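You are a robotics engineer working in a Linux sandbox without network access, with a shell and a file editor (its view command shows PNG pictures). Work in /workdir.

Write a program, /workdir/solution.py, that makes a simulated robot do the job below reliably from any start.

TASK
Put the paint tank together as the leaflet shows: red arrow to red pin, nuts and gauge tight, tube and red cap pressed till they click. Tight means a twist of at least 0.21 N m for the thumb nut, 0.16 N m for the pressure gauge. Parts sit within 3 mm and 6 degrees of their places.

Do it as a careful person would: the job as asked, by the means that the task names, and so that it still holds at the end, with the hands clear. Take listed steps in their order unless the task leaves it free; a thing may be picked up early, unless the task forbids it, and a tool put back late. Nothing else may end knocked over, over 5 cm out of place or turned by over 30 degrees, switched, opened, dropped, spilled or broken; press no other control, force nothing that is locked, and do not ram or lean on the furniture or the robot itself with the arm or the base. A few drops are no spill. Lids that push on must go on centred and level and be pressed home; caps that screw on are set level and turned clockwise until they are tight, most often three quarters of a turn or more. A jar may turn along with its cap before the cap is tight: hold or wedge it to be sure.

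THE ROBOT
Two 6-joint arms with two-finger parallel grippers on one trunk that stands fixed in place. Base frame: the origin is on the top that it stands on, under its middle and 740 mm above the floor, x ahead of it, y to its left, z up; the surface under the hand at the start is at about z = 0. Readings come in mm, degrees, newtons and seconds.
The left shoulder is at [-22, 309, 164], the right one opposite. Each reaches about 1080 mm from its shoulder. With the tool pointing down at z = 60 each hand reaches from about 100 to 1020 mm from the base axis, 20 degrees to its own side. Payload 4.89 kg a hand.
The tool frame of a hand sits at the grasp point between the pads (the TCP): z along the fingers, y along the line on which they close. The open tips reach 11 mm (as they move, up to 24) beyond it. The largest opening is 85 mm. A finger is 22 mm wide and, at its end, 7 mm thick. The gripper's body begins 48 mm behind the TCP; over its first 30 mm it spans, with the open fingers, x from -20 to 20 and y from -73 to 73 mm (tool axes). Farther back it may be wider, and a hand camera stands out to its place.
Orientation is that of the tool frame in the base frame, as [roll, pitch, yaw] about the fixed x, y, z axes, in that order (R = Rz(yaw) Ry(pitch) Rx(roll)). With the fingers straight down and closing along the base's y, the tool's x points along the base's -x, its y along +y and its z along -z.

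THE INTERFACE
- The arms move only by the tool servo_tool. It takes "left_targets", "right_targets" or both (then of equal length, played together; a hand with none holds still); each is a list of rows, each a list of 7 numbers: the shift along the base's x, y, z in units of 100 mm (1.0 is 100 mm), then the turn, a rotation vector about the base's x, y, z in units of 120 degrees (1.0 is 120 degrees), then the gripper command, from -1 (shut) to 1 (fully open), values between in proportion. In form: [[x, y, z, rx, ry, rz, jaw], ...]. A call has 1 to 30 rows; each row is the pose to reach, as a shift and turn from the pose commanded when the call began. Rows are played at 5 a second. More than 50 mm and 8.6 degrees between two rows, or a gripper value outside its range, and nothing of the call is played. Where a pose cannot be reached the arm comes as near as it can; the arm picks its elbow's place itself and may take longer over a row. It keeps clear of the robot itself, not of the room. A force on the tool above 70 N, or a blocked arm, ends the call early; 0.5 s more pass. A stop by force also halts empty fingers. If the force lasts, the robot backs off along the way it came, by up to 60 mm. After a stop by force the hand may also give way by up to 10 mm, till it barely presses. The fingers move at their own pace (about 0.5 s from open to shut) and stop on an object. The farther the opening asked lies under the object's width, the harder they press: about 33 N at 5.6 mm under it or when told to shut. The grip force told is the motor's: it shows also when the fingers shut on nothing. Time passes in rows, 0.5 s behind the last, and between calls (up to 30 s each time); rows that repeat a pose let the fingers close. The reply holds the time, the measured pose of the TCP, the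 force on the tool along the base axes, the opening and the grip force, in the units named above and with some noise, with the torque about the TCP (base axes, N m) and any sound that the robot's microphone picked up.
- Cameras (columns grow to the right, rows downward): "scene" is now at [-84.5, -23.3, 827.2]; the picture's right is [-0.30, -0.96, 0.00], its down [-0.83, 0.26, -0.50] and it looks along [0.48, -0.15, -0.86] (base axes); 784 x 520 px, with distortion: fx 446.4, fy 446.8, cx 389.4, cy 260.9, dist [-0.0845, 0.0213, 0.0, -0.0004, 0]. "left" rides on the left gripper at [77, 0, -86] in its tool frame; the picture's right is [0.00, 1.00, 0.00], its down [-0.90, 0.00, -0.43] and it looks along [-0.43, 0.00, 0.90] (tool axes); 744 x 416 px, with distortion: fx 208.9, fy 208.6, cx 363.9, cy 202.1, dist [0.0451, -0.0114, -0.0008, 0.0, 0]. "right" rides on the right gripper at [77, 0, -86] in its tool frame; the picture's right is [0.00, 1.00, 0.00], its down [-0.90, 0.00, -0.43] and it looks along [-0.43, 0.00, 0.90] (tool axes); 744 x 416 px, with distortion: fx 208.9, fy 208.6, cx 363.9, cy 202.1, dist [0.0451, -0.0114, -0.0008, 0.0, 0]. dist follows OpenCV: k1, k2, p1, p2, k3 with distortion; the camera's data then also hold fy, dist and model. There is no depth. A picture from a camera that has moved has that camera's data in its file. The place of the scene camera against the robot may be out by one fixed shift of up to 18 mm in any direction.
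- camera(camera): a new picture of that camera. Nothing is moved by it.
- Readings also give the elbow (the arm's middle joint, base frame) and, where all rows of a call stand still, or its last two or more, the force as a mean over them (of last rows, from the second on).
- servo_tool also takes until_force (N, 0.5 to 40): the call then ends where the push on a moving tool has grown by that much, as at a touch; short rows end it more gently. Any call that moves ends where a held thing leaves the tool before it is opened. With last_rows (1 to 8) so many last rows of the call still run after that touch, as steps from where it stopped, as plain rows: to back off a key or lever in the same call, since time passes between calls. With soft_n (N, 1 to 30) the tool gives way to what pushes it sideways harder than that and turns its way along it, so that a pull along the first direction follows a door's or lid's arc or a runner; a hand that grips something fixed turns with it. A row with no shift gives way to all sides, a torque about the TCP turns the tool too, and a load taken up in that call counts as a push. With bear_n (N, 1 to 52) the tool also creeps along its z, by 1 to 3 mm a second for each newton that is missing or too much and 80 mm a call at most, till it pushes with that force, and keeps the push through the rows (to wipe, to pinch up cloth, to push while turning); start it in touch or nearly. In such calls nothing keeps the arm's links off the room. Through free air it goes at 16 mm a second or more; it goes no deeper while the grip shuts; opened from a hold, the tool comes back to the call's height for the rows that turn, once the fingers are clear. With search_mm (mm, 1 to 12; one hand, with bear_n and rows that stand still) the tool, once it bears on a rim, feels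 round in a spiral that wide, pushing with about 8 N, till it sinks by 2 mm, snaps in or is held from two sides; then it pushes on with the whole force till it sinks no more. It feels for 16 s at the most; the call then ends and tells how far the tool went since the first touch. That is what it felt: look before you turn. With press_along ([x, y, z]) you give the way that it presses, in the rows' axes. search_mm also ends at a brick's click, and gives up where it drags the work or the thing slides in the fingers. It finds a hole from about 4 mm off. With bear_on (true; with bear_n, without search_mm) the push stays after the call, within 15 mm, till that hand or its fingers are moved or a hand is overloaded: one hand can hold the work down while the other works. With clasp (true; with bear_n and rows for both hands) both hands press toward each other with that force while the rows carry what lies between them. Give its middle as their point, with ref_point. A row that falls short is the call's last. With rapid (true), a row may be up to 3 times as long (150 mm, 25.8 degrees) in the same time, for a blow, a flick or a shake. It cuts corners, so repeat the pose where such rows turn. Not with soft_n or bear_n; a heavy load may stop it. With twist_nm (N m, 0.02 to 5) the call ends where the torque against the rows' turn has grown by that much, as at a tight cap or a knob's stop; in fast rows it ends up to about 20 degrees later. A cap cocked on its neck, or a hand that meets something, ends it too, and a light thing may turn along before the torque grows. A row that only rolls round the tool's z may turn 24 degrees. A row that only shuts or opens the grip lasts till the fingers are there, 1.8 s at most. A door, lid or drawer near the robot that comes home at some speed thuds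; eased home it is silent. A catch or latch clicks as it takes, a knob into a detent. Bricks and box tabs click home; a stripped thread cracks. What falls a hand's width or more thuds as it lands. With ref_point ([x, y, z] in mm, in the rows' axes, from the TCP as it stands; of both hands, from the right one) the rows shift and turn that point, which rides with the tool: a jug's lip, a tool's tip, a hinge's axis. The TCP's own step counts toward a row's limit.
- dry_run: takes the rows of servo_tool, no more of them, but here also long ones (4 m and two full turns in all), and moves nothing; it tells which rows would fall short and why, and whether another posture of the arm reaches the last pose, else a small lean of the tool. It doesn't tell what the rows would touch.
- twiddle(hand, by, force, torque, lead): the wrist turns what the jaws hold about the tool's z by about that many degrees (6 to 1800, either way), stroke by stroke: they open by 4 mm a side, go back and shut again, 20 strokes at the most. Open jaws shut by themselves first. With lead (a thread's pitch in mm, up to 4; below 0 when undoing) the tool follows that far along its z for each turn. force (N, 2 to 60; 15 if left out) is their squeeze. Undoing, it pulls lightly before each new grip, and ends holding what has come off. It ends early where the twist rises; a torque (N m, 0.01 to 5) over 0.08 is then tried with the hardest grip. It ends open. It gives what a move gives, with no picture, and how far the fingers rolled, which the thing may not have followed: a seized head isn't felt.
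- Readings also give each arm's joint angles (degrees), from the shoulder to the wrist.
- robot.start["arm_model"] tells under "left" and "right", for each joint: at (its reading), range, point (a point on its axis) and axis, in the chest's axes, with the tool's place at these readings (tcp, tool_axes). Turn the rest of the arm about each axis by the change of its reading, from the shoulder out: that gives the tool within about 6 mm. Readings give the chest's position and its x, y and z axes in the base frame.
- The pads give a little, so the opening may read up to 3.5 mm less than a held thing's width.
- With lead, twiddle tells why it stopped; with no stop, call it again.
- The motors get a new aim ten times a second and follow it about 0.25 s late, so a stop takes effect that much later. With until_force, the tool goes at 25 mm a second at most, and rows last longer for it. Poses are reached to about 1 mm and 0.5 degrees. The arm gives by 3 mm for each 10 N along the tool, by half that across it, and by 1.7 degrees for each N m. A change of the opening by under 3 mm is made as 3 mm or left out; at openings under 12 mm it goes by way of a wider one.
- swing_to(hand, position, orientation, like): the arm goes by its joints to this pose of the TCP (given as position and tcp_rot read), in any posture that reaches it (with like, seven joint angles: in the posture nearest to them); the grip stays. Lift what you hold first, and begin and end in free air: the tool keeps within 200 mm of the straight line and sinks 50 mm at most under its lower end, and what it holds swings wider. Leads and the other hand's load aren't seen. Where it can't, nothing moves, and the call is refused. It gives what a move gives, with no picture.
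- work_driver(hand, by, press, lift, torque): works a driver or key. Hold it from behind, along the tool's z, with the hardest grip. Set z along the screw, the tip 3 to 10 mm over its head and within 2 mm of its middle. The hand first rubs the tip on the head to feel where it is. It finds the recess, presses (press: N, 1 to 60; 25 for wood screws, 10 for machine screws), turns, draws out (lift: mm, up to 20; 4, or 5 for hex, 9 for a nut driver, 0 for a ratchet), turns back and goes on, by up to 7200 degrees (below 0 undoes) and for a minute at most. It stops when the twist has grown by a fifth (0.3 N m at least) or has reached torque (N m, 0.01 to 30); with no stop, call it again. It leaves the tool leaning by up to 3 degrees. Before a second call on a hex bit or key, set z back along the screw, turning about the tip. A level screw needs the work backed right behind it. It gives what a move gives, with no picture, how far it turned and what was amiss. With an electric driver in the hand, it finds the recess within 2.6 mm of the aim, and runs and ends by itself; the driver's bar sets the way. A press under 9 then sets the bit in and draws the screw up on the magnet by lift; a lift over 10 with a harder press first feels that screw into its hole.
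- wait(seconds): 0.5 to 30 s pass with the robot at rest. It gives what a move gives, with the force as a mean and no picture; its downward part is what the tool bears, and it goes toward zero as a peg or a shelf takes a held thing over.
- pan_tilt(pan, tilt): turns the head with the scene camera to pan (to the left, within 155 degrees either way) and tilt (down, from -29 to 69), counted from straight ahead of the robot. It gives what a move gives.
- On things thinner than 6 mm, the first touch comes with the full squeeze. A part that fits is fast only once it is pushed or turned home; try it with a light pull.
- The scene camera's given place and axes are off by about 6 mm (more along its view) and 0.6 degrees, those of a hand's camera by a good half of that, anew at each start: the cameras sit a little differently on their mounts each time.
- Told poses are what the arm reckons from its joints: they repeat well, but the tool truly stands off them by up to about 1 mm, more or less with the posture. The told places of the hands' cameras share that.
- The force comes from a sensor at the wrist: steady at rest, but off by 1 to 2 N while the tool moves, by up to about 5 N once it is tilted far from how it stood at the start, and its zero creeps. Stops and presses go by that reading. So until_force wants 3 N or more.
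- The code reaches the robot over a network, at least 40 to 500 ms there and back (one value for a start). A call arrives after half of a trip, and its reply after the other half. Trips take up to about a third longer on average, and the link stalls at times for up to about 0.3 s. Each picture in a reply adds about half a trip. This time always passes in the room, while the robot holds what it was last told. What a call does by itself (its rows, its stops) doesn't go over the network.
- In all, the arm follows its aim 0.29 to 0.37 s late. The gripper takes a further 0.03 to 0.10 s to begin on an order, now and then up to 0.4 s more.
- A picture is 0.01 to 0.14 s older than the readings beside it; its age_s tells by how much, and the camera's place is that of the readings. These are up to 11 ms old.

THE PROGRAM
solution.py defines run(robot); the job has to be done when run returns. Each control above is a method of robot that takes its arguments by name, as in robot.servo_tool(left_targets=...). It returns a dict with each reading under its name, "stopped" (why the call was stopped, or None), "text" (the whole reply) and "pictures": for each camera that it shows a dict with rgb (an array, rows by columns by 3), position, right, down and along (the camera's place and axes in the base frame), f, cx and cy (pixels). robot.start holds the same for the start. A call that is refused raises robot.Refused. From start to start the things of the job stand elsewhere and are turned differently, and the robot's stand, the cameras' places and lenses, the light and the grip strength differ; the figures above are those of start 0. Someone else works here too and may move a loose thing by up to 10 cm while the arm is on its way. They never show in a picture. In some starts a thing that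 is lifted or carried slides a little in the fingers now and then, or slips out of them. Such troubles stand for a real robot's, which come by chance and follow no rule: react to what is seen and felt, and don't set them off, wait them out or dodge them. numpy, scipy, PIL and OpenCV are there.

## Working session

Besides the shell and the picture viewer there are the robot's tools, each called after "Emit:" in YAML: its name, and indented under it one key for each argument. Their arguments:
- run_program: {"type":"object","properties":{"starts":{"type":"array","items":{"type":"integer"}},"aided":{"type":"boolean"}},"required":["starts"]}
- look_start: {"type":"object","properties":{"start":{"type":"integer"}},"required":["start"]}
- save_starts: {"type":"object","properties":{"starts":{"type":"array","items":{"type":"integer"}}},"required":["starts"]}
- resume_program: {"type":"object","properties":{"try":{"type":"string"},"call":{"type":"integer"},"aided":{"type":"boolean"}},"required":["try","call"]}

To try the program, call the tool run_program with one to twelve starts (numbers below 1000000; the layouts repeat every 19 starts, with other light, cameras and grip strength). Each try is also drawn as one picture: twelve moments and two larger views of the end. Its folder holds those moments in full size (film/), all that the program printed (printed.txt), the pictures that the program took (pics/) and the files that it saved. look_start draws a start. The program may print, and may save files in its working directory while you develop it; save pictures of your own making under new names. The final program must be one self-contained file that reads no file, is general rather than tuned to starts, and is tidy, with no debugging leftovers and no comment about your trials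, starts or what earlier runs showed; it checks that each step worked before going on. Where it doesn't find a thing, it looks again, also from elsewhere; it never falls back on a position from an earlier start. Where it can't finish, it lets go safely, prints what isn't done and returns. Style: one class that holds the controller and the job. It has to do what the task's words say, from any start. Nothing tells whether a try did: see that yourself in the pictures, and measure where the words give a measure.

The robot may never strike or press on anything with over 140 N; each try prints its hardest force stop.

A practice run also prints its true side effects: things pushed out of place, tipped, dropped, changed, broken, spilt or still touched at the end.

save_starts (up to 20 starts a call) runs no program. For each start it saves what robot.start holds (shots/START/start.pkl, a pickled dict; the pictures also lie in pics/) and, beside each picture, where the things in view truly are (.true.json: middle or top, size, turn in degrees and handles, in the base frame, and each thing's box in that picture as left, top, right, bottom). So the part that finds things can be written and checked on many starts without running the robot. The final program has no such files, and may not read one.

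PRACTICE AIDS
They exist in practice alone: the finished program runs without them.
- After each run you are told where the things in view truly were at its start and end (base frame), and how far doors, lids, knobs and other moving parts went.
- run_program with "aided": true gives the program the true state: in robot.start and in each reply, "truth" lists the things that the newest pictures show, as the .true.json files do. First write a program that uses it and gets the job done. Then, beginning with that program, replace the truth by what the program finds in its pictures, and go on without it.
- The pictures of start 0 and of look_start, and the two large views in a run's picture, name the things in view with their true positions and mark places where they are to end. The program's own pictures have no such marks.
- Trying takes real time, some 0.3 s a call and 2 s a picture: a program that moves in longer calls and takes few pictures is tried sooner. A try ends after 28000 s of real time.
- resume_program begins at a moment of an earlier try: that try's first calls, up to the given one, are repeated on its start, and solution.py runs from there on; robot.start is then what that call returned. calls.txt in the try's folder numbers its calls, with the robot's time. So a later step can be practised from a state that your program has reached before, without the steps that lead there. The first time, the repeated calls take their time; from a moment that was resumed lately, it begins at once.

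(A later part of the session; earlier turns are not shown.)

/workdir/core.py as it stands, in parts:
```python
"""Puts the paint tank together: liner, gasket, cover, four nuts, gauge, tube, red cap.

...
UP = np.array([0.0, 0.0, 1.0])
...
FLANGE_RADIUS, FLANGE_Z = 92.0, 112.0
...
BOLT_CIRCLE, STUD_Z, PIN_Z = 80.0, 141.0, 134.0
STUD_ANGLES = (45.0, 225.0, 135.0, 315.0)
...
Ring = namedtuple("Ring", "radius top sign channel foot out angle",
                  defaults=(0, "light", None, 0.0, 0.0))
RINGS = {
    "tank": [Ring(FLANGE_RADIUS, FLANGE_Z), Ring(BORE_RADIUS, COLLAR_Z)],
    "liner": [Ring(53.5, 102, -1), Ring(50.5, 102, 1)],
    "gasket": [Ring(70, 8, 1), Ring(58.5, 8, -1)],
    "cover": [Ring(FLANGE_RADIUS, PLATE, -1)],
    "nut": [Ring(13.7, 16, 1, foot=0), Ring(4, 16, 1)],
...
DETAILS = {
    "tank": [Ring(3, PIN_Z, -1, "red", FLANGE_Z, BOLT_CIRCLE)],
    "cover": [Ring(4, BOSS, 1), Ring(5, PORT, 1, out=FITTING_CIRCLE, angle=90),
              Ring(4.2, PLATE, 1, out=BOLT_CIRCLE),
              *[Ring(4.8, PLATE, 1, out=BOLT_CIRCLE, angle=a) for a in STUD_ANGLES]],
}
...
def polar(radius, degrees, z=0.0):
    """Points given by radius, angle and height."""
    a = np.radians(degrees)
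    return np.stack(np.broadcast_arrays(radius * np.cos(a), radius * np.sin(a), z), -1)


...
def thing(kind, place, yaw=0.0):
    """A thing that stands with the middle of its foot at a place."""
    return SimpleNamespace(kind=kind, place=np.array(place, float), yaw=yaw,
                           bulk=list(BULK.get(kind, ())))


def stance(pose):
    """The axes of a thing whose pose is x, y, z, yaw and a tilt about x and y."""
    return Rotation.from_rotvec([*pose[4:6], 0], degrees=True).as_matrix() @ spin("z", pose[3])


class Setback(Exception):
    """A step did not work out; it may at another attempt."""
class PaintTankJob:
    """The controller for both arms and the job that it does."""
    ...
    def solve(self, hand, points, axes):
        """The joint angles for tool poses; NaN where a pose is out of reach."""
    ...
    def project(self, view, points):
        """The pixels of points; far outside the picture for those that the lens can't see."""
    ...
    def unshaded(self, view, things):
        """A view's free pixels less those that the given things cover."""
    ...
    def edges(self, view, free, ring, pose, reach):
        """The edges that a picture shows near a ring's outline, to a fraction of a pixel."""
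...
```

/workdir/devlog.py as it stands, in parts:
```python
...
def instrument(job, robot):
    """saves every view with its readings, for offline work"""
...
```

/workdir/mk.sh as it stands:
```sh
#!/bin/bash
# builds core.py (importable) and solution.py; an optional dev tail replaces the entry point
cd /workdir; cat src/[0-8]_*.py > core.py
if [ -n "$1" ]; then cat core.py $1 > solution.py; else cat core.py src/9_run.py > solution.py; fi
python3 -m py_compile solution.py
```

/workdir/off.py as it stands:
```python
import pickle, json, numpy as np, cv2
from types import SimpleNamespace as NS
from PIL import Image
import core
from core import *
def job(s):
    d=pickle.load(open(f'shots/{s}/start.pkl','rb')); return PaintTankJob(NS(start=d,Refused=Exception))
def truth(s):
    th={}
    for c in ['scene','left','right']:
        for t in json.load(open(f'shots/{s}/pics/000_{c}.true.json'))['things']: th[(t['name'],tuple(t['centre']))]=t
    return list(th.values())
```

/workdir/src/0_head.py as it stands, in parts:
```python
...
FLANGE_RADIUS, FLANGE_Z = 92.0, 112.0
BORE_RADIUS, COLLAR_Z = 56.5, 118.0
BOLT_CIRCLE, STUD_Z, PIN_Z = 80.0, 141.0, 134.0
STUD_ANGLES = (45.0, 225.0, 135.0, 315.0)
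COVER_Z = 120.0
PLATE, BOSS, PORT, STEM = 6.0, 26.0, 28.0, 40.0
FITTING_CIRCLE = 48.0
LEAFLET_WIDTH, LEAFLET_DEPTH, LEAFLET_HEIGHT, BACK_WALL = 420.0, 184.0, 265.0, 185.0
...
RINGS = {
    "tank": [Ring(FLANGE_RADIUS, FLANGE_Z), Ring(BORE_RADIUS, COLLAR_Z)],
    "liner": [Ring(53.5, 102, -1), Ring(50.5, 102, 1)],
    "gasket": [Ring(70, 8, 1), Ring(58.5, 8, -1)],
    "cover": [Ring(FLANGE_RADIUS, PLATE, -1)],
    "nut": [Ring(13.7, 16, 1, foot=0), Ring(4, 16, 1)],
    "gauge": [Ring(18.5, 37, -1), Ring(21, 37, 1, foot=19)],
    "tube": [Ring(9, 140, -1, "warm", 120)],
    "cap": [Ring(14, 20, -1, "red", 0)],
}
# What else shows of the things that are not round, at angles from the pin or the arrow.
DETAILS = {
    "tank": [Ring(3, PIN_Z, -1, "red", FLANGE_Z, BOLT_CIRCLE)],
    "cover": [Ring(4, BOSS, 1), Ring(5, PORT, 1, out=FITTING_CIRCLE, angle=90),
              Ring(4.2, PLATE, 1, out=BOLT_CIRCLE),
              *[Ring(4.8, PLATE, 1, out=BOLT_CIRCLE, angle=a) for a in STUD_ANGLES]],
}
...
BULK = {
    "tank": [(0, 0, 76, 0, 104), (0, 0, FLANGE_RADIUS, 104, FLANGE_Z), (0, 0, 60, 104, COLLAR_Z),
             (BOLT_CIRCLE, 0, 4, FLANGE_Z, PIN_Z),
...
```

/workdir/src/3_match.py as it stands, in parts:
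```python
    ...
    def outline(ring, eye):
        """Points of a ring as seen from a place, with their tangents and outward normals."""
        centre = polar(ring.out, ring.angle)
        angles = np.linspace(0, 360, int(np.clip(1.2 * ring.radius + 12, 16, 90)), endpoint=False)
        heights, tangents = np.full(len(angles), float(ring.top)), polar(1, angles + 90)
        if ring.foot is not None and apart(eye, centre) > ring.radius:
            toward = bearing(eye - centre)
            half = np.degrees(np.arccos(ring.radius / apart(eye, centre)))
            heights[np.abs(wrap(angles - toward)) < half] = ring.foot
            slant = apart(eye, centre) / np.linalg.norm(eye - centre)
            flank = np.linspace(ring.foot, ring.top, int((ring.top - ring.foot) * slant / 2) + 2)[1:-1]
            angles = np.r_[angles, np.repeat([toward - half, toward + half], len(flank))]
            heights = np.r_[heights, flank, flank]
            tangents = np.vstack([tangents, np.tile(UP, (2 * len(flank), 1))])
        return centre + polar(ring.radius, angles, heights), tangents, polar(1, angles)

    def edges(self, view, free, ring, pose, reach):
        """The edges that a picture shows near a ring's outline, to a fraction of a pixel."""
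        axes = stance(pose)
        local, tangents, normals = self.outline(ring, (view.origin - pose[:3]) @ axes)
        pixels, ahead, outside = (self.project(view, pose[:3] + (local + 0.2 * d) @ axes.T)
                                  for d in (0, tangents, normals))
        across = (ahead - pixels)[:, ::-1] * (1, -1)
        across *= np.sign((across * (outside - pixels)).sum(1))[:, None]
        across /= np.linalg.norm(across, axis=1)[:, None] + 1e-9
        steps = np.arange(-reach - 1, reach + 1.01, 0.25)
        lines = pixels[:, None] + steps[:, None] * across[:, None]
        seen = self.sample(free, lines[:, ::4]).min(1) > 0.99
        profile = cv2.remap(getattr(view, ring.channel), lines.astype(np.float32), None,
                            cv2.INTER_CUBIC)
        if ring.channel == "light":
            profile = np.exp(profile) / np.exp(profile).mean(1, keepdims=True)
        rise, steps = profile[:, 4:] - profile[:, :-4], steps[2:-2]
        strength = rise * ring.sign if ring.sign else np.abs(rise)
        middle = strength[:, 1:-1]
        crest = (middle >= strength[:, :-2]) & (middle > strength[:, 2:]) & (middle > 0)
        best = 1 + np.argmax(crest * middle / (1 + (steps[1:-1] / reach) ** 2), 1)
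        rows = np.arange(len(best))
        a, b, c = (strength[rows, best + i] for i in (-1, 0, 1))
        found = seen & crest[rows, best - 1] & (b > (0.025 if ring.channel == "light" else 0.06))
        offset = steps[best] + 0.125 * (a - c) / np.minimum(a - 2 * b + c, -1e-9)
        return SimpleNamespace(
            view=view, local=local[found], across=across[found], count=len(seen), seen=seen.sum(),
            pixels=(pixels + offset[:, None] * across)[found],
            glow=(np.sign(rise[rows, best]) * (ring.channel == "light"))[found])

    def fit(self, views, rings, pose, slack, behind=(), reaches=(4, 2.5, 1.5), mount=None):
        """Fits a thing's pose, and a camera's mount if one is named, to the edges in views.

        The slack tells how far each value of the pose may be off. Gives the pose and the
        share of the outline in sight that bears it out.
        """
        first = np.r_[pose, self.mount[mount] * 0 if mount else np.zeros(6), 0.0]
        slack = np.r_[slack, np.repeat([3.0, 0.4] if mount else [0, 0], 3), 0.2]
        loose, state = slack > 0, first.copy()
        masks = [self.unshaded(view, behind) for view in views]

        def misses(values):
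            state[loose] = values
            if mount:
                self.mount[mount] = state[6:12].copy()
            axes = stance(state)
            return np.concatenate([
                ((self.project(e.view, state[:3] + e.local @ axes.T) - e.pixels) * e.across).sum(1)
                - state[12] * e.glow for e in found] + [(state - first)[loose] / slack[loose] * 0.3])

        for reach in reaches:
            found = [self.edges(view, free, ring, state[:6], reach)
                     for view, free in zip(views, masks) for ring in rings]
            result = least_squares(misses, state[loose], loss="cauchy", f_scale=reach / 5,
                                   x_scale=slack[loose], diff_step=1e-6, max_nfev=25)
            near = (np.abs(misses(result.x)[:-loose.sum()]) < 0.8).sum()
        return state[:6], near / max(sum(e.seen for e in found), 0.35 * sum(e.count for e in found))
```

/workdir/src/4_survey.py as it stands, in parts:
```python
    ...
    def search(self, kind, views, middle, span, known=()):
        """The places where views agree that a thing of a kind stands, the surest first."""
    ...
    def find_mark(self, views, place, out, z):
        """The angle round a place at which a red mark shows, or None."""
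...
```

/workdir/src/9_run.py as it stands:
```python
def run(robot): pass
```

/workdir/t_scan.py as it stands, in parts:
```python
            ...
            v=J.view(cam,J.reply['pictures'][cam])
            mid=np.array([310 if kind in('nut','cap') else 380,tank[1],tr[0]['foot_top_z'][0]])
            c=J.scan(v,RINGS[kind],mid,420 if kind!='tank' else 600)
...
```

```bash
cd /workdir
cat >> off.py <<'EOF'
import glob
def load(run,which=None,mount=False):
    J=PaintTankJob(NS(start=pickle.load(open(f'{run}/views/start.pkl','rb')),Refused=Exception)); V=[]
    for i,f in enumerate(sorted(glob.glob(f'{run}/views/[0-9]*.pkl'))):
        if which is not None and i not in which: continue
        d=pickle.load(open(f,'rb')); p=d['picture']; p['rgb']=cv2.imdecode(p['png'],1)
        J.reply=d['reply']
        if mount:
            J.mount=d['mount']; J.things=[NS(**t) for t in d['things']]; J.wall=d['wall']; J.leaflet=d['leaflet'] and NS(**d['leaflet'])
            J.tank=next((t for t in J.things if t.kind=='tank'),None)
        v=J.view(d['camera'],p); v.rgb=p['rgb']; v.d=d; v.n=i; V.append(v)
    return J,V
def things(V):
    out={}
    for v in V:
        t=v.d['truth']
        for x in (t.get('things',[]) if isinstance(t,dict) else t or []): out[(x['name'],tuple(x['centre']))]=x
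    return list(out.values())
def draw(J,v,rings,pose,zoom=3,half=None,reach=1.5):
    pose=np.array(pose,float); c=J.project(v,pose[:3]+UP*rings[0].top)
    P=[J.project(v,pose[:3]+J.outline(r,(v.origin-pose[:3])@stance(pose))[0]@stance(pose).T) for r in rings]
    half=half or int(np.abs(np.vstack(P)-c).max()+10); zoom=330/(2*half)
    M=np.array([[zoom,0,165-zoom*c[0]],[0,zoom,165-zoom*c[1]]])
    im=cv2.warpAffine((255*(v.rgb/255.)**.7).astype(np.uint8),M,(330,330),flags=cv2.INTER_CUBIC)
    for u in np.vstack(P):
        cv2.circle(im,tuple(np.round((M@[*u,1])*16).astype(int).tolist()),12,(0,255,0),-1,cv2.LINE_AA,4)
    cv2.putText(im,str(getattr(v,'n','')),(3,14),0,.5,(0,255,255))
    return im
def sheet(ims,cols=6,out='pics/a.png'):
    ims=ims+[ims[0]*0]*(-len(ims)%cols)
    Image.fromarray(np.vstack([np.hstack(ims[i:i+cols]) for i in range(0,len(ims),cols)])).save(out)
EOF
cat >> src/4_survey.py <<'EOF'
    def calibrate(self, hand, views):
        """Finds how a camera sits on its mount, from views of the tank at several yaws."""
        self.mount[hand] = np.zeros(6)
        marks = [(view, self.project(view, place + FLANGE_Z * UP)) for view in views
                 for place in self.search("tank", [view], self.tank.place, 40)[:1]]
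        if len(marks) < 3:
            raise Setback(f"the {hand} camera doesn't see the tank")

        def misses(values):
            self.mount[hand] = values[2:]
            return np.concatenate([self.project(view, np.r_[values[:2], FLANGE_Z]) - pixel
                                   for view, pixel in marks] + [values[2:5] / 4, values[5:] / 0.5])

        rough = least_squares(misses, np.r_[self.tank.place[:2], np.zeros(6)], loss="soft_l1").x
        self.mount[hand], self.tank.place = rough[2:], np.r_[rough[:2], 0]
        pin = self.find_mark(views, self.tank.place, BOLT_CIRCLE, np.linspace(FLANGE_Z, PIN_Z, 6))
        if pin is None:
            raise Setback("the red pin is not to be seen")
        pose, support = self.fit(views, RINGS["tank"] + DETAILS["tank"], (*self.tank.place, pin, 0, 0),
                                 (5, 5, 0, 3, 0, 0), mount=hand)
        if support < 0.5:
            raise Setback(f"the {hand} camera's views of the tank disagree")
        self.tank.place, self.tank.yaw = pose[:3], pose[3]
        print(support)

EOF
sed -i 's/first = np.r_\[pose, self.mount\[mount\] \* 0 if mount else np.zeros(6), 0.0\]/state = np.r_[pose, self.mount[mount] if mount else np.zeros(6), 0.0]/; s/loose, state = slack > 0, first.copy()/loose, first = slack > 0, np.r_[pose, np.zeros(7)]/' src/3_match.py
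sed -i 's/diff_step=1e-6, //' src/3_match.py
./mk.sh; cat > t_cal.py <<'EOF'
from off import *
import sys,time
np.set_printoptions(precision=2,suppress=True,linewidth=200)
ims=[]
for run in sorted(glob.glob('runs/015_*')):
    J,V=load(run); T=things(V); t0=time.time()
    J.tank=thing('tank',J.search('tank',V[:3],(400,-100),550)[0],180); J.things.append(J.tank)
    R=[v for v in V if v.camera=='right']
    J.calibrate('right',R); print(run,J.mount['right'],J.tank.place,J.tank.yaw,time.time()-t0)
    rings=RINGS['tank']+DETAILS['tank']
    for v in R:
        p,s=J.fit([v],rings,(*J.tank.place,J.tank.yaw,0,0),(5,5,3,3,0,0)); print('   ',v.n,p[:4]-(*J.tank.place,J.tank.yaw),round(s,2))
    ims+=[draw(J,v,rings+[Ring(4,141,out=80,angle=a,foot=112) for a in STUD_ANGLES],(*J.tank.place,J.tank.yaw,0,0)) for v in (R[1],R[2],R[6])]
sheet(ims)
EOF
python3 t_cal.py
```

```text
0.6417910447761194
runs/015_start1 [-2.09 -2.54 -2.17 -0.23 -0.04  0.03] [ 328.79 -145.65    0.  ] 179.8284845128601 1.332629680633545
    1 [-0.49  1.02 -1.03 -0.25] 0.64
    3 [-0.05  0.05  0.08  0.06] 0.75
    4 [ 0.82 -1.25 -2.96  0.08] 0.7
    5 [ 0.24 -0.24 -0.79 -0.6 ] 0.65
    6 [0.08 2.84 2.39 3.55] 0.78
    7 [-0.12  0.09 -0.25  0.68] 0.65
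    8 [-0.14  0.63 -0.87 -1.5 ] 0.7
    9 [0.03 1.38 9.09 1.52] 0.44
    10 [-0.28  1.12  0.23  0.04] 0.75
0.6279503105590062
runs/015_start13 [ 4.88 -3.58 -2.74 -0.32  0.11  0.09] [ 328.44 -345.11    0.  ] 179.6665252127711 1.3902397155761719
    1 [-0.01 -0.01 -0.48 -0.89] 0.61
    3 [0.01 0.11 0.35 0.23] 0.78
    4 [ 0.82 -0.97 -2.91  0.05] 0.68
    5 [ 0.24 -0.28 -0.24 -0.9 ] 0.63
    6 [-0.22 -0.24  1.36  0.66] 0.65
    7 [-0.15  0.11  0.48 -0.31] 0.69
    8 [ 0.21  1.45 -0.54 -0.81] 0.66
    9 [ 0.35  1.64 16.6   0.91] 0.4
    10 [-0.46  2.93 -4.35 -0.03] 0.7
0.619283065512979
runs/015_start2 [-0.01 -0.23 -4.28  0.18  0.19  0.24] [ 328.1  -244.62    0.  ] 179.83226335043582 1.4834051132202148
    1 [-0.06  1.79 -0.38 -0.6 ] 0.61
    3 [-0.02 -0.15 -0.53  0.17] 0.74
    4 [ 0.62 -1.92 -3.91  0.05] 0.67
    5 [-0.11 -0.08 -0.38 -0.47] 0.61
    6 [-0.11  0.82  1.27  2.79] 0.7
    7 [0.64 0.08 2.73 0.31] 0.55
    8 [-0.08  0.44  2.14 -1.57] 0.68
    9 [ 0.44  0.98 12.56  0.75] 0.32
    10 [-0.57  2.75 -3.96 -0.04] 0.71
0.6200126662444585
runs/015_start6 [-2.56 -2.1  -7.55  0.02  0.14  0.26] [ 328.14 -445.57    0.  ] 180.46025215838753 1.179600715637207
    1 [-0.9   1.19 -5.15  0.  ] 0.74
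    3 [-0.16  0.09  4.14 -0.51] 0.47
    4 [0.12 0.95 0.94 0.4 ] 0.77
    5 [0.18 0.74 0.5  0.11] 0.67
    6 [ 0.01 -0.11  0.16  0.38] 0.69
    7 [-0.3   0.25  1.09 -0.35] 0.48
    8 [ 0.36  1.23 -1.7  -1.47] 0.73
    9 [ 0.01  1.33 10.67  0.87] 0.36
    10 [-0.47  2.19 -3.41 -0.03] 0.72
```

View /workdir/pics/a.png

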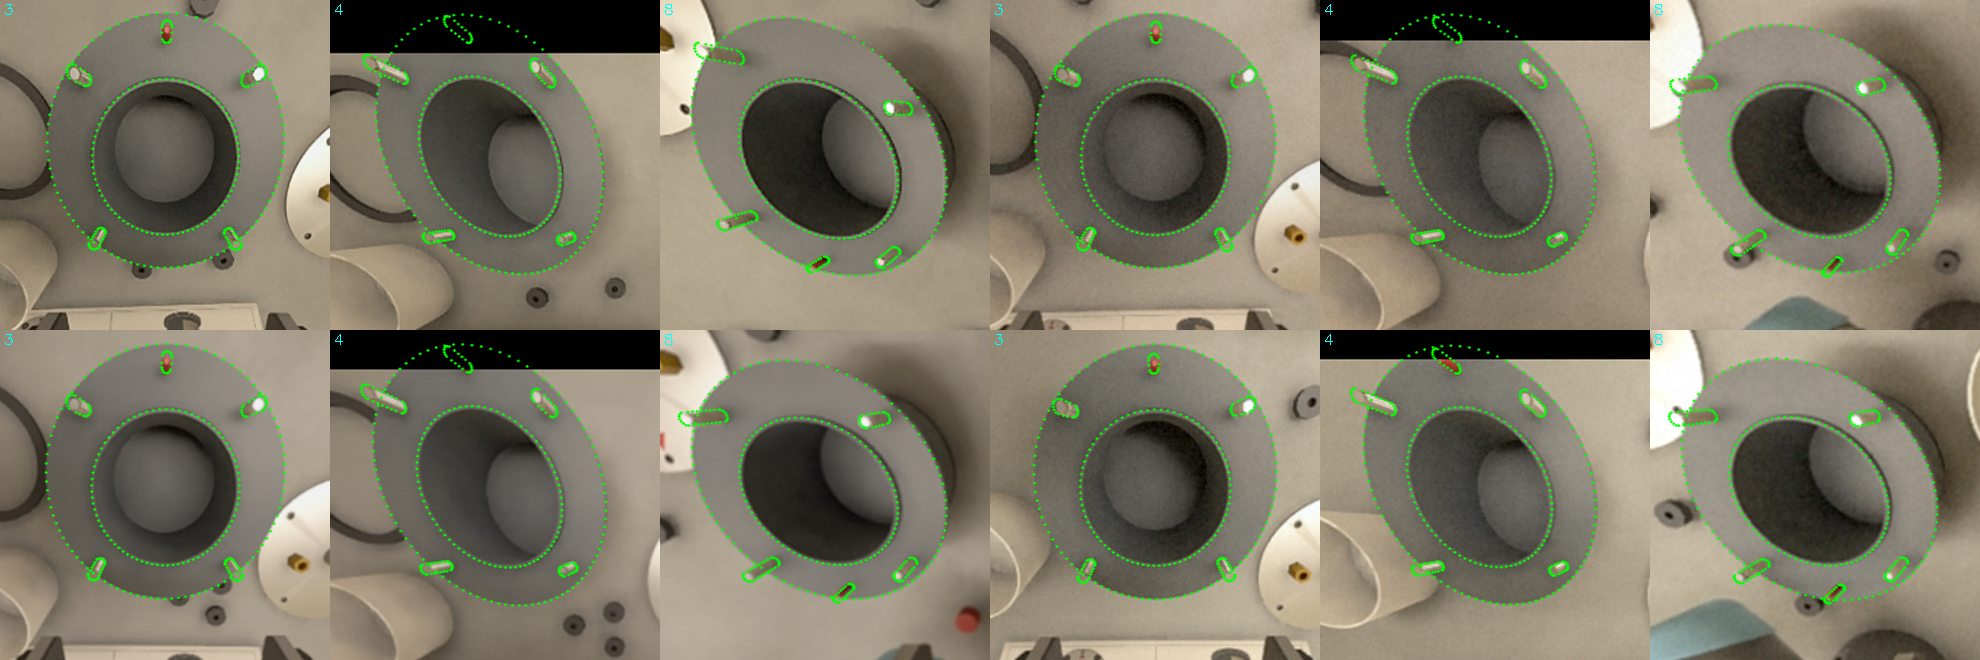

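```bash
cd /workdir; cat > t_prof.py <<'EOF'
from off import *
ims=[]
for run in sorted(glob.glob('runs/015_*'))[:2]:
    J,V=load(run)
    for n,box in ((3,(240,0,490,250)),(8,(380,0,680,250)),(9,(270,20,460,200))):
        im=V[n].rgb[box[1]:box[3],box[0]:box[2]]
        im=cv2.resize((255*(im/255.)**.7).astype(np.uint8),(660,600),interpolation=cv2.INTER_CUBIC); ims.append(im)
sheet(ims,3)
EOF
python3 t_prof.py
```

```text
(no output)
```

View /workdir/pics/a.png

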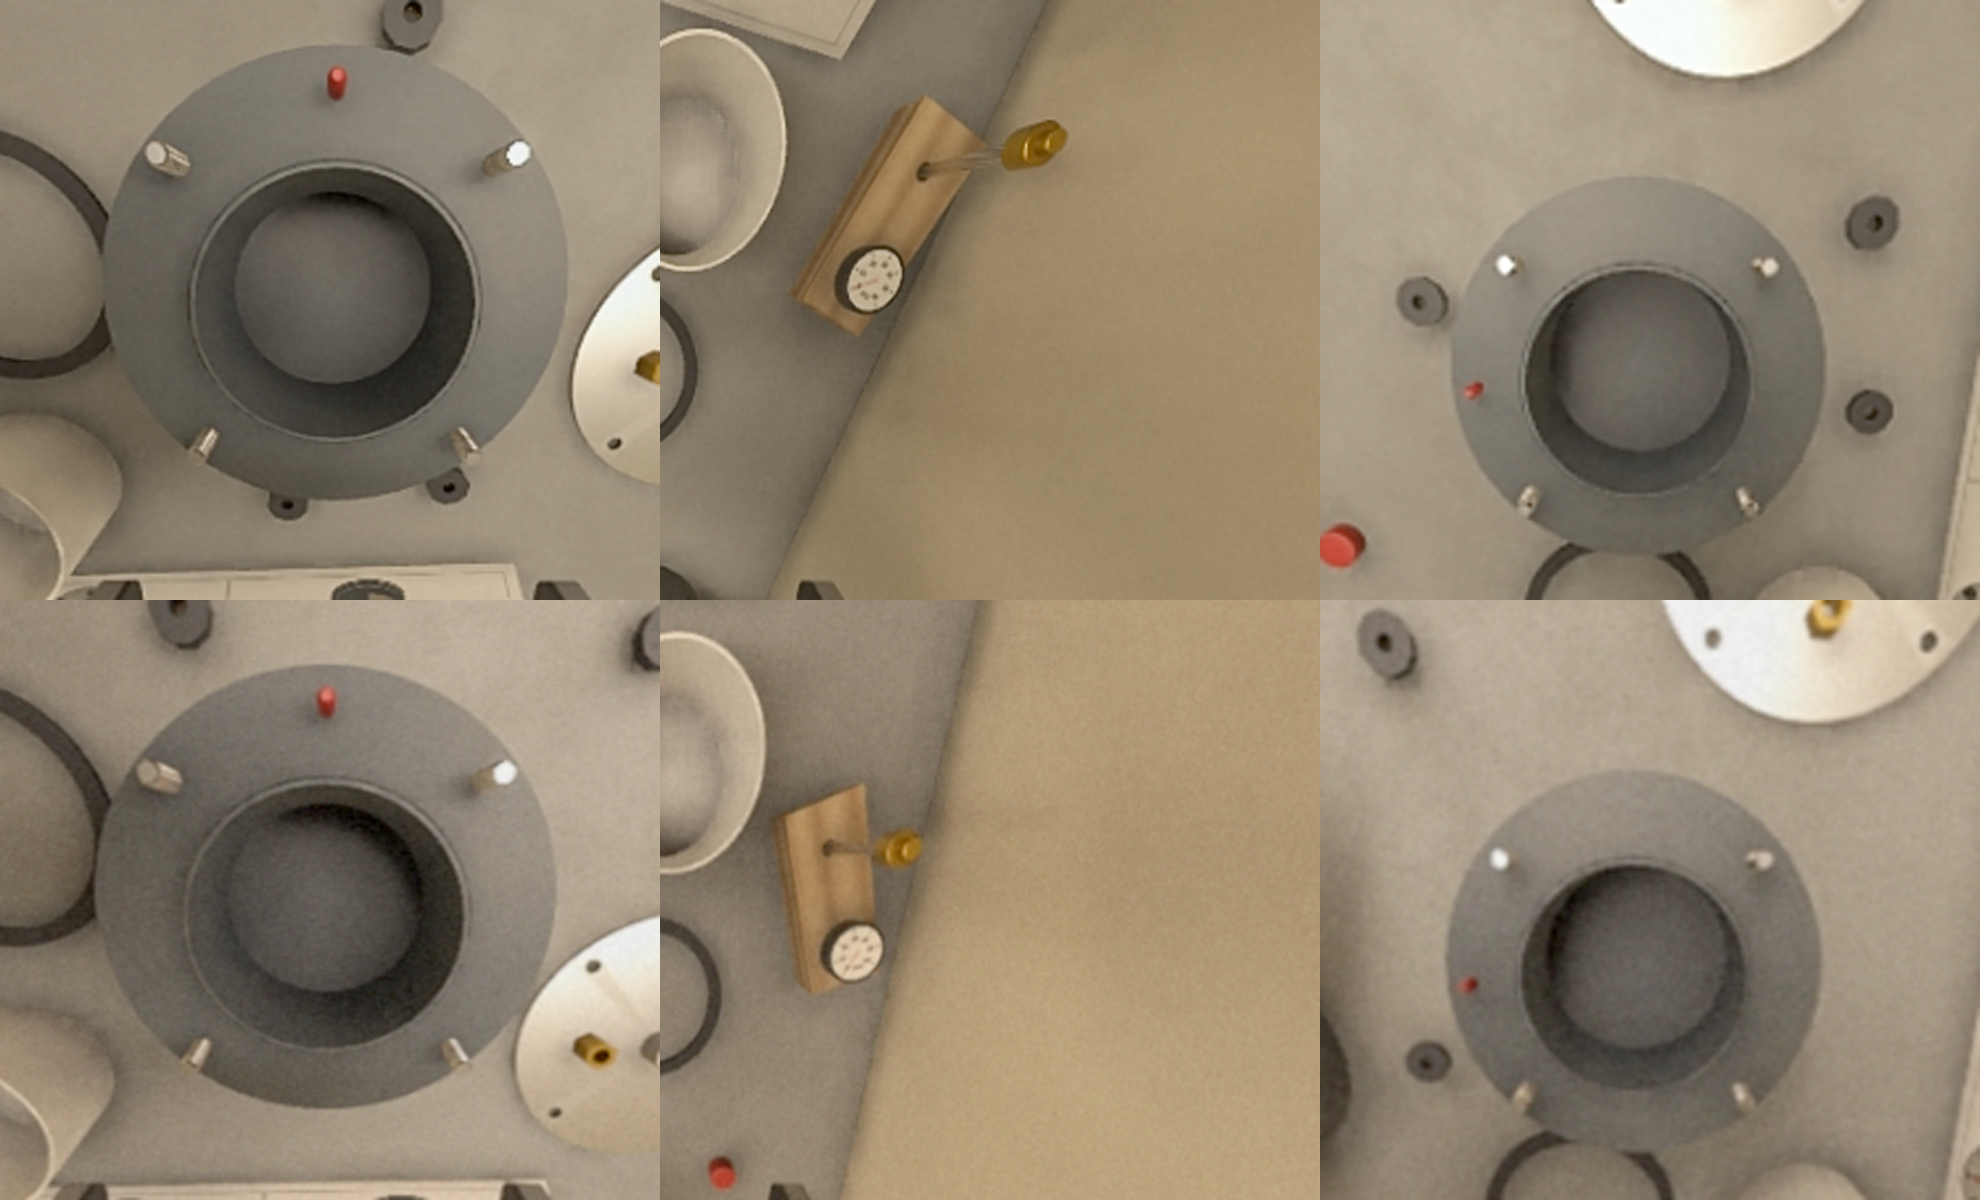

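```bash
cd /workdir; cat > t_bundle.py <<'EOF'
from off import *
import sys,time
np.set_printoptions(precision=2,suppress=True,linewidth=200)
M={'tank':[Ring(92,112,1,foot=104),Ring(55.5,118,1),Ring(2.7,133,-1,'red',112,80)],
   'cover':[Ring(92,6,-1),Ring(4,26,1),Ring(5,28,1,out=48,angle=90),Ring(4.2,6,1,out=80)]+[Ring(4.8,6,1,out=80,angle=a) for a in STUD_ANGLES],
   'gasket':[Ring(70,8,1,foot=0),Ring(58.5,8,-1)],
   'liner':[Ring(53.5,102,-1),Ring(51,102,1)],
   'nut':[Ring(13.7,16,1,foot=0),Ring(4,16,1)],
   'gauge':[Ring(18.5,37,-1),Ring(21,37,1,foot=19)],
   'tube':[Ring(9,140,-1,'warm',120)],'cap':[Ring(14,20,-1,'red',0)]}
names={'tank':'paint tank','liner':'liner','gasket':'gasket','cover':'cover','nut':'nut','gauge':'gauge','tube':'tube','cap':'cap'}
runs=[]
for run in sorted(glob.glob('runs/015_*')):
    J,V=load(run); T=things(V)
    J.tank=thing('tank',J.search('tank',V[:3],(400,-100),550)[0],180)
    R=[v for v in V if v.camera=='right']; J.calibrate('right',R)
    J.things=[thing(k,(*t['centre'][:2],t['foot_top_z'][0]),t['yaw']-90) for k in M for t in T if names[k] in t['name']]
    for t in J.things: t.true=t.place.copy()
    runs.append((J,R))
import scipy.sparse as sp
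keys=[(k,min(i,4)) for k in M for i in range(len(M[k]))]; keys=sorted(set(keys))
for it,reach in enumerate((3,2,1.5,1.5,1.5)):
    rows=[];rhs=[];cols={}
    def col(k): return cols.setdefault(k,len(cols))
    blocks=[]
    for ri,(J,R) in enumerate(runs):
        for ti,t in enumerate(J.things):
            pose=np.r_[t.place,t.yaw,0,0]
            for v in R:
                free=J.unshaded(v,[o for o in J.things if o is not t and o.bulk and max(b[4] for b in o.bulk)+o.place[2]>t.place[2]+M[t.kind][0].top])
                for i,ring in enumerate(M[t.kind]):
                    e=J.edges(v,free,ring,pose,reach)
                    if len(e.local)<4: continue
                    A=stance(pose); P=t.place+e.local@A.T
                    f=lambda P:((J.project(v,P)-e.pixels)*e.across).sum(1)
                    r0=f(P); D={}
                    for j in range(6):
                        J.mount['right'][j]+=.01; D[('m',ri,j)]=(f(P)-r0)/.01; J.mount['right'][j]-=.01
                    d=lambda W:(f(P+.01*W)-r0)/.01
                    D[('x',ri,ti)]=d(np.array([1.,0,0])); D[('y',ri,ti)]=d(np.array([0,1.,0])); D[('a',ri,ti)]=d(np.cross(UP,P-t.place)*np.pi/180)
                    rad=(e.local-polar(ring.out,ring.angle))*(1,1,0)/ring.radius@A.T
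                    k=(t.kind,min(i,4)); D[('r',)+k]=d(rad); top=(e.local[:,2]==ring.top)
                    D[('t',)+k]=d(UP)*top
                    if ring.foot is not None: D[('f',)+k]=d(UP)*(e.local[:,2]==ring.foot)
                    if ring.out: D[('o',)+k]=d(A@polar(1,ring.angle))
                    D[('g',ri)]=-e.glow; r0=r0-getattr(J,'glow',0)*e.glow
                    blocks.append((k,r0,{col(k):x for k,x in D.items()}))
    n=len(cols); H=np.zeros((n,n)); g=np.zeros(n); mad={}
    for k,r0,D in blocks:
        w=1/(1+(r0/.3)**2)/.3**2/4; idx=list(D); X=np.array([D[i] for i in idx]); H[np.ix_(idx,idx)]+=X*w@X.T; g[idx]+=X@(w*r0); mad.setdefault(k,[]).append(r0)
    for k,c in cols.items():
        s,e={'m':(3 if k[-1] in(0,1,2) else .4,0),'a':(3,0),'g':(.3,0)}.get(k[0],(3,0))
        if k[0] in 'xy': t=runs[k[1]][0].things[k[2]]; s=.5; e=(t.place-t.true)['xy'.index(k[0])]
        if k[:3] in(('r','tank',0),('r','cover',0),('t','gasket',0),('t','nut',1),('t','tank',1)): s=.02
        H[c,c]+=1/s**2; g[c]+=e/s**2
    dx=-np.linalg.solve(H,g)
    for k,c in cols.items():
        if k[0]=='m': runs[k[1]][0].mount['right'][k[2]]+=dx[c]
        elif k[0] in 'xy': runs[k[1]][0].things[k[2]].place['xy'.index(k[0])]+=dx[c]
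        elif k[0]=='a': runs[k[1]][0].things[k[2]].yaw+=dx[c]
        elif k[0]=='g': runs[k[1]][0].glow=getattr(runs[k[1]][0],'glow',0)+dx[c]
        else:
            fld={'r':'radius','t':'top','f':'foot','o':'out'}[k[0]]
            for i,r in enumerate(M[k[1]]):
                if min(i,4)==k[2]: M[k[1]][i]=r._replace(**{fld:getattr(r,fld)+dx[c]})
for k in keys:
    r=M[k[0]][k[1]]; print(k,'r %.2f top %.2f foot %s out %.2f'%(r.radius,r.top,r.foot and round(r.foot,2),r.out),'mad %.2f'%np.median(abs(np.concatenate(mad[k]))),len(np.concatenate(mad[k])))
for J,R in runs: print(J.mount['right'],round(J.glow,2),[(t.kind,*(t.place-t.true)[:2].round(1).tolist()) for t in J.things], J.things[0].yaw)
EOF
python3 t_bundle.py
```

```text
0.6417910447761194
0.6279503105590062
0.619283065512979
0.6200126662444585
('cap', 0) r 12.67 top 18.53 foot 2.79 out 0.00 mad 0.25 554
('cover', 0) r 91.57 top 4.54 foot None out 0.00 mad 0.20 2463
('cover', 1) r 4.02 top 25.37 foot None out 0.00 mad 0.18 512
('cover', 2) r 5.09 top 27.95 foot None out 47.40 mad 0.18 583
('cover', 3) r 4.16 top 5.23 foot None out 78.93 mad 0.14 506
('cover', 4) r 4.17 top 5.37 foot None out 79.16 mad 0.17 1887
('gasket', 0) r 69.83 top 7.97 foot -0.58 out 0.00 mad 0.13 2416
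('gasket', 1) r 57.87 top 2.42 foot None out 0.00 mad 0.31 2155
('gauge', 0) r 18.10 top 37.31 foot None out 0.00 mad 0.15 930
('gauge', 1) r 20.83 top 37.94 foot 20.16 out 0.00 mad 0.28 1270
('liner', 0) r 53.79 top 102.22 foot None out 0.00 mad 0.18 2130
('liner', 1) r 50.87 top 102.00 foot None out 0.00 mad 0.21 2046
('nut', 0) r 13.66 top 15.32 foot 4.78 out 0.00 mad 0.18 3349
('nut', 1) r 3.79 top 15.98 foot None out 0.00 mad 0.18 1749
('tank', 0) r 91.90 top 111.85 foot 101.4 out 0.00 mad 0.17 2519
('tank', 1) r 54.53 top 118.05 foot None out 0.00 mad 0.16 2699
('tank', 2) r 2.30 top 131.41 foot 113.61 out 79.13 mad 0.30 552
('tube', 0) r 7.55 top 139.15 foot 122.65 out 0.00 mad 0.32 670
[-1.82 -2.94 -2.14 -0.3  -0.04 -0.  ] -0.06 [('tank', 0.7, -0.6), ('cover', 0.3, -0.6), ('gasket', 0.6, -1.2), ('liner', 0.1, -1.2), ('nut', 0.6, -0.5), ('nut', 0.5, -0.6), ('nut', 1.0, -0.4), ('nut', 0.7, -0.4), ('gauge', 0.4, -0.5), ('tube', 0.4, -0.4), ('cap', 0.9, 0.1)] -180.08099091924032
[ 5.15 -3.56 -2.27 -0.29  0.09  0.02] 0.05 [('tank', 0.4, -0.1), ('cover', 1.0, -0.1), ('gasket', -0.2, -0.3), ('liner', -0.3, -0.4), ('nut', 1.0, -0.3), ('nut', 0.9, 0.1), ('nut', -0.0, -0.3), ('nut', 0.9, -0.6), ('gauge', -0.4, -1.0), ('tube', -0.1, -0.2), ('cap', -0.1, -0.4)] -180.29623287918633
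[-0.26  0.18 -3.65  0.29  0.24  0.24] 0.11 [('tank', 0.1, 0.3), ('cover', 0.0, 0.1), ('gasket', 0.1, 0.6), ('liner', -0.3, 0.5), ('nut', -0.1, 0.2), ('nut', -0.4, 0.1), ('nut', -0.1, -0.4), ('nut', -0.3, -0.1), ('gauge', -0.5, 1.2), ('tube', -0.2, 0.8), ('cap', -0.1, -0.1)] -180.02270215334465
[-2.27 -2.53 -7.56 -0.06  0.12  0.24] -0.0 [('tank', 0.1, -0.5), ('cover', 0.2, 0.2), ('gasket', 0.0, -1.4), ('liner', 0.0, -0.4), ('nut', -0.1, -0.5), ('nut', -0.4, -0.3), ('nut', 0.2, -0.8), ('nut', 0.2, -0.7), ('gauge', 0.1, -1.2), ('tube', -0.2, -0.8), ('cap', -0.1, -0.3)] -180.04142292232808
```

```bash
cd /workdir; python3 - <<'EOF'
h=open('src/0_head.py').read()
for a,b in [("BORE_RADIUS, COLLAR_Z = 56.5","BORE_RADIUS, COLLAR_Z = 54.5"),("80.0, 141.0, 134.0","79.0, 141.0, 132.0"),("6.0, 26.0, 28.0, 40.0","5.0, 26.0, 28.0, 40.0"),("FITTING_CIRCLE = 48.0","FITTING_CIRCLE = 47.5"),
 ("[Ring(FLANGE_RADIUS, FLANGE_Z), Ring(BORE_RADIUS, COLLAR_Z)]","[Ring(FLANGE_RADIUS, FLANGE_Z, 1, foot=102), Ring(BORE_RADIUS, COLLAR_Z, 1)]"),
 ("[Ring(53.5, 102, -1), Ring(50.5, 102, 1)]","[Ring(53.7, 102, -1), Ring(50.9, 102, 1)]"),
 ("[Ring(70, 8, 1), Ring(58.5, 8, -1)]","[Ring(70, 8, 1, foot=0), Ring(58, 0, -1, foot=8)]"),
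 ("[Ring(13.7, 16, 1, foot=0), Ring(4, 16, 1)]","[Ring(13.7, 16, 1, foot=4), Ring(3.9, 16, 1)]"),
 ("[Ring(18.5, 37, -1), Ring(21, 37, 1, foot=19)]","[Ring(18.1, 37.3, -1), Ring(21, 37.3, 1, foot=20)]"),
 ('[Ring(9, 140, -1, "warm", 120)]','[Ring(9, 140, -1, "warm", 122)]'),
 ('Ring(3, PIN_Z','Ring(2.5, PIN_Z'),("Ring(4.8, PLATE","Ring(4.2, PLATE"),
 ('''              Ring(4.2, PLATE, 1, out=BOLT_CIRCLE),
              *[Ring(4.2, PLATE, 1, out=BOLT_CIRCLE, angle=a) for a in STUD_ANGLES]],''','''              *[Ring(4.2, PLATE, 1, out=BOLT_CIRCLE, angle=a) for a in (0, *STUD_ANGLES)]],'''),
 ("(0, 0, 76, 0, 104), (0, 0, FLANGE_RADIUS, 104, FLANGE_Z), (0, 0, 60, 104, COLLAR_Z)","(0, 0, 76, 0, 102), (0, 0, FLANGE_RADIUS, 102, FLANGE_Z), (0, 0, 57, 102, COLLAR_Z)")]:
    assert a in h,a
    h=h.replace(a,b)
open('src/0_head.py','w').write(h)
s=open('src/3_match.py').read()
for a,b in [("""            flank = np.linspace(ring.foot, ring.top, int((ring.top - ring.foot) * slant / 2) + 2)[1:-1]
""","""            count = int(max(ring.top - ring.foot, 0) * slant / 2)
            flank = np.linspace(ring.foot, ring.top, count + 2)[1:-1]
"""),
("""glow=(np.sign(rise[rows, best]) * (ring.channel == "light"))[found])""","""bloom=np.outer(np.sign(rise[rows, best])[found], np.eye(2)[int(ring.channel != "light")]))"""),
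("np.zeros(6), 0.0]","np.zeros(6), 0.0, 0.0]"),("3), 0.2]","3), 0.2, 0.8]"),("np.r_[pose, np.zeros(7)]","np.r_[pose, np.zeros(8)]"),
("- state[12] * e.glow for","- e.bloom @ state[12:] for")]:
    assert a in s,a
    s=s.replace(a,b)
open('src/3_match.py','w').write(s)
EOF
./mk.sh; python3 t_cal.py; python3 t_scan.py tank gasket | cut -c1-110 | head -42
```

```text
== tank
 0 | 0.84(4)   bad 0.39 294,-121   | 0.68(6)   bad 0.45 296,-207   | 0.68(8)   bad 0.63 288,-137  
 1 |           bad 0.43 392,-113   | 0.58(3)   bad 0.43 326,-209   | 0.60(12)  bad 0.40 342,-107  
 2 | 0.78(2)   bad 0.39 368,-253   | 0.63(12)  bad 0.43 312,-331   | 0.65(4)   bad 0.54 540,403   
 3 |           bad 0.43 432,201    | 0.64(6)   bad 0.43 300,-207   | 0.64(2)   bad 0.46 332,-105  
 4 | 0.84(12)  bad 0.43 298,-139   |           bad 0.68 328,-161   | 0.63(18)  bad 0.61 294,-125  
 5 |           bad 0.45 390,-249   | 0.54(7)   bad 0.50 352,-407   | 0.60(16)  bad 0.52 16,-353   
 6 | 0.68(6)   bad 0.33 290,-433   | 0.80(10)  bad 0.38 302,-431   |           bad 0.48 536,189   
 7 | 0.87(0)   bad 0.51 266,-287   |           bad 0.54 350,-217   | 0.67(3)   bad 0.53 544,477   
 8 | 0.60(10)  bad 0.47 344,-279   | 0.76(4)   bad 0.53 186,-589   | 0.72(4)   bad 0.47 538,299   
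 9 |           bad 0.40 416,387    | 0.74(4)   bad 0.43 314,-233   | 0.64(6)   bad 0.60 294,-129  
10 | 0.70(8)   bad 0.41 298,-175   |           bad 0.75 326,-159   | 0.62(25)  bad 0.40 350,-95   
11 | 0.56(7)   bad 0.41 346,-347   | 0.66(7)   bad 0.35 302,-423   | 0.31(32)  bad 0.49 530,209   
12 |           bad 0.41 414,371    | 0.73(12)  bad 0.54 328,-215   | 0.67(13)  bad 0.62 294,-135  
13 | 0.65(2)   bad 0.44 544,235    | 0.80(13)  bad 0.54 298,-517   | 0.67(18)  bad 0.51 262,-311  
14 |           bad 0.44 430,55     | 0.67(9)   bad 0.62 330,-409   | 0.61(22)  bad 0.51 532,309   
15 | 0.60(4)   bad 0.35 384,-27    | 0.72(9)   bad 0.34 296,-423   |           bad 0.53 16,-349   
16 |           bad 0.42 398,-97    | 0.70(10)  bad 0.47 308,-203   | 0.64(6)   bad 0.58 288,-141  
17 | 0.78(6)   bad 0.41 542,433    | 0.68(13)  bad 0.45 302,-131   | 0.67(8)   bad 0.53 544,491   
18 | 0.67(10)  bad 0.44 302,-163   | 0.70(10)  bad 0.53 336,-197   | 0.64(4)   bad 0.61 294,-131  
14.711208820343018
== gasket
 0 | 0.67(9)   bad 0.44 334,-193   | 0.99(5)   bad 0.36 464,-335   | 0.93(10)  bad 0.39 316,-143  
 1 | 0.26(8)   bad 0.63 398,285    | 0.99(3)   bad 0.37 322,-139   | 0.99(9)   bad 0.41 342,-153  
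 2 | 0.61(3)   bad 0.49 340,-307   | 0.99(4)   bad 0.42 408,169    | 0.56(1)   bad 0.40 330,-253  
 3 |           bad 0.63 408,287    | 0.99(6)   bad 0.37 406,283    | 0.94(6)   bad 0.37 328,-151  
 4 | 0.69(11)  bad 0.49 332,-137   | 0.76(3)   bad 0.48 326,-151   | 0.98(20)  bad 0.42 328,-135  
 5 |           bad 0.48 408,87     |           bad 0.43 334,-355   | 0.60(17)  bad 0.39 312,-337  
 6 |           bad 0.56 332,-583   | 0.33(12)  bad 0.36 322,-427   |           bad 0.33 64,-417   
 7 | 0.98(2)   bad 0.45 336,-193   | 0.35(4)   bad 0.47 318,-141   | 0.79(12)  bad 0.40 342,-159  
 8 |           bad 0.39 308,-441   | 0.98(8)   bad 0.35 324,-345   | 0.65(4)   bad 0.37 328,-361  
 9 |           bad 0.43 468,-331   | 0.99(6)   bad 0.35 478,-315   | 0.95(8)   bad 0.38 328,-149  
10 |           bad 0.52 234,-373   | 0.99(5)   bad 0.38 326,-157   | 0.86(20)  bad 0.40 484,-345  
11 |           bad 0.54 314,-557   |           bad 0.44 302,-423   | 0.78(27)  bad 0.38 406,3     
12 |           bad 0.47 408,279    | 0.96(6)   bad 0.36 272,-493   | 0.93(6)   bad 0.42 326,-147  
13 | 0.38(1)   bad 0.48 336,-455   | 0.99(8)   bad 0.36 410,81     |           bad 0.40 318,-339  
14 |           bad 0.58 406,83     | 0.53(5)   bad 0.44 320,-337   |           bad 0.48 336,-325  
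15 |           bad 0.61 334,-587   |           bad 0.51 304,-435   |           bad 0.37 386,-11   
16 |           bad 0.57 406,289    | 0.99(5)   bad 0.34 330,-153   | 0.95(7)   bad 0.40 324,-153  
17 | 0.69(4)   bad 0.45 328,-199   | 0.99(8)   bad 0.45 332,-153   | 0.88(10)  bad 0.40 338,-147  
18 | 0.53(8)   bad 0.45 332,-139   | 0.83(2)   bad 0.46 328,-149   | 0.99(8)   bad 0.39 326,-151  
9.0150887966156Traceback (most recent call last):
  File "/workdir/t_cal.py", line 7, in <module>
    J.tank=thing('tank',J.search('tank',V[:3],(400,-100),550)[0],180); J.things.append(J.tank)
                        ~~~~~~~~~~~~~~~~~~~~~~~~~~~~~~~~~~~~~^^^
IndexError: list index out of range
```

```bash
cd /workdir; python3 - <<'EOF'
h=open('src/0_head.py').read()
for a,b in [("[Ring(FLANGE_RADIUS, FLANGE_Z, 1, foot=102), Ring(BORE_RADIUS, COLLAR_Z, 1)]","[Ring(FLANGE_RADIUS, FLANGE_Z), Ring(BORE_RADIUS + 1, COLLAR_Z)]"),
('''# What else shows of the things that are not round, at angles from the pin or the arrow.
DETAILS = {
    "tank": [Ring(2.5, PIN_Z, -1, "red", FLANGE_Z, BOLT_CIRCLE)],
    "cover": [Ring(4, BOSS, 1), Ring(5, PORT, 1, out=FITTING_CIRCLE, angle=90),
''','''# The same in more detail, for measuring. Angles count from the pin or the arrow.
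DETAILS = {
    **RINGS,
    "tank": [Ring(FLANGE_RADIUS, FLANGE_Z, foot=102), Ring(BORE_RADIUS, COLLAR_Z, 1),
             Ring(2.5, PIN_Z, -1, "red", FLANGE_Z, BOLT_CIRCLE)],
    "cover": [Ring(FLANGE_RADIUS, PLATE, -1), Ring(4, BOSS, 1),
              Ring(5, PORT, 1, out=FITTING_CIRCLE, angle=90),
''')]:
    assert a in h,a
    h=h.replace(a,b)
open('src/0_head.py','w').write(h)
EOF
sed -i 's/RINGS\["tank"\] + DETAILS\["tank"\]/DETAILS["tank"]/' src/4_survey.py; sed -i "s/RINGS\['tank'\]+DETAILS/DETAILS/" t_cal.py; ./mk.sh; python3 t_cal.py
```

```text
0.929375
runs/015_start1 [-1.98 -2.83 -2.12 -0.28 -0.03 -0.01] [ 328.74 -145.63    0.  ] 179.938726408977 1.0159704685211182
    1 [-0.09  1.58 -2.33  0.08] 0.85
    3 [-0.1   0.09 -0.23  0.04] 0.97
    4 [-0.33 -1.57 -3.19  0.61] 0.97
    5 [ 0.1  -0.16 -0.37 -0.53] 0.96
    6 [-0.04 -0.73 -0.81  0.15] 0.94
    7 [-0.04  0.02 -0.43  0.02] 0.95
    8 [-1.    2.4  -3.97  0.86] 0.94
    9 [-0.07 -0.04 -0.19  0.26] 0.98
    10 [-0.93  3.1  -4.78 -0.63] 0.97
0.9127979924717692
runs/015_start13 [ 5.07 -3.58 -2.33 -0.3   0.1   0.02] [ 328.38 -345.16    0.  ] 179.73851281621975 0.9617698192596436
    1 [-0.11  0.07 -0.91 -0.02] 0.97
    3 [ 0.02  0.19 -0.3  -0.07] 0.97
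    4 [-0.1  -0.04 -0.53  0.06] 0.98
    5 [ 0.24 -0.05 -0.06 -0.35] 0.96
    6 [-0.02 -0.43  0.27 -0.21] 0.92
    7 [-0.14  0.08 -0.01  0.1 ] 0.97
    8 [-0.89  2.66 -4.8   1.33] 0.9
    9 [-0.04 -0.07  0.43  0.07] 0.97
    10 [-0.85  3.42 -5.52 -1.16] 0.97
0.9000620732464308
runs/015_start2 [-0.75  0.05 -3.46  0.28  0.29  0.24] [ 328.07 -244.79    0.  ] 179.97473678697588 0.8855867385864258
    1 [ 0.23  1.49 -1.33  0.03] 0.96
    3 [ 0.1  -0.29 -1.19 -0.1 ] 0.96
    4 [-0.17 -0.5  -1.34 -0.25] 0.99
    5 [-0.04  0.12 -0.94 -0.54] 0.91
    6 [ 0.22 -1.85 -2.72 -0.33] 0.93
    7 [-0.24 -0.32 -1.65  0.05] 0.95
    8 [-1.3   3.62 -4.94  0.89] 0.95
    9 [-0.28 -0.09 -0.55  0.34] 0.98
    10 [-0.98  3.18 -4.98 -0.23] 0.97
0.9377382465057179
runs/015_start6 [-2.49 -2.39 -7.41 -0.03  0.15  0.25] [ 328.08 -445.57    0.  ] 179.98349298249306 0.9052915573120117
    1 [-0.13 -0.05 -0.01 -0.72] 0.94
    3 [ 0.09  0.09 -0.61  0.13] 0.97
    4 [-0.11 -0.71 -1.84  0.11] 0.99
    5 [ 0.23 -0.33  0.41 -0.1 ] 0.95
    6 [-0.06 -0.64 -1.    0.27] 0.93
    7 [-0.06 -0.2  -0.56 -0.09] 0.97
    8 [-1.02  2.95 -4.48  1.31] 0.86
    9 [-0.1  -0.28 -0.74  0.29] 0.97
    10 [-0.71  2.66 -4.16 -0.95] 0.95
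```

```bash
cd /workdir; sed -i 's/Ring(FLANGE_RADIUS, FLANGE_Z, foot=102)/Ring(FLANGE_RADIUS, FLANGE_Z)/' src/0_head.py; ./mk.sh; python3 t_cal.py | head -24
```

```text
0.9533417402269861
runs/015_start1 [-1.95 -2.85 -2.16 -0.29 -0.03 -0.01] [ 328.73 -145.61    0.  ] 179.94347288368218 1.20346999168396
    1 [ 0.08 -0.31  0.19  0.01] 0.96
    3 [-0.09  0.1  -0.17  0.07] 0.97
    4 [-0.04 -0.31 -0.66  0.02] 0.95
    5 [ 0.09 -0.16 -0.32 -0.53] 0.96
    6 [0.03 0.43 0.48 0.38] 0.92
    7 [-0.03 -0.01 -0.39  0.  ] 0.94
    8 [-0.29  0.43 -0.59 -0.19] 0.96
    9 [-0.05 -0.09 -0.22  0.2 ] 0.98
    10 [ 0.01  0.01  0.21 -0.  ] 0.98
0.9323640960809102
runs/015_start13 [ 5.08 -3.57 -2.34 -0.3   0.1   0.02] [ 328.37 -345.17    0.  ] 179.72788745725975 1.248321771621704
    1 [-0.1  -0.01 -0.68 -0.03] 0.97
    3 [ 0.04  0.22 -0.28  0.  ] 0.98
    4 [-0.13 -0.37 -1.24 -0.  ] 0.93
    5 [ 0.26 -0.09  0.07 -0.45] 0.96
    6 [-0.02  0.1   0.73 -0.3 ] 0.92
    7 [-0.14  0.09  0.02  0.14] 0.96
    8 [ 0.03  0.28 -0.47 -0.23] 0.91
    9 [-0.02 -0.03  0.77  0.19] 0.97
    10 [-0.09  0.48 -0.98  0.06] 0.98
0.9210031347962383
runs/015_start2 [-0.68  0.02 -3.5   0.27  0.29  0.24] [ 328.06 -244.77    0.  ] 179.951191526816 1.2084684371948242
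```

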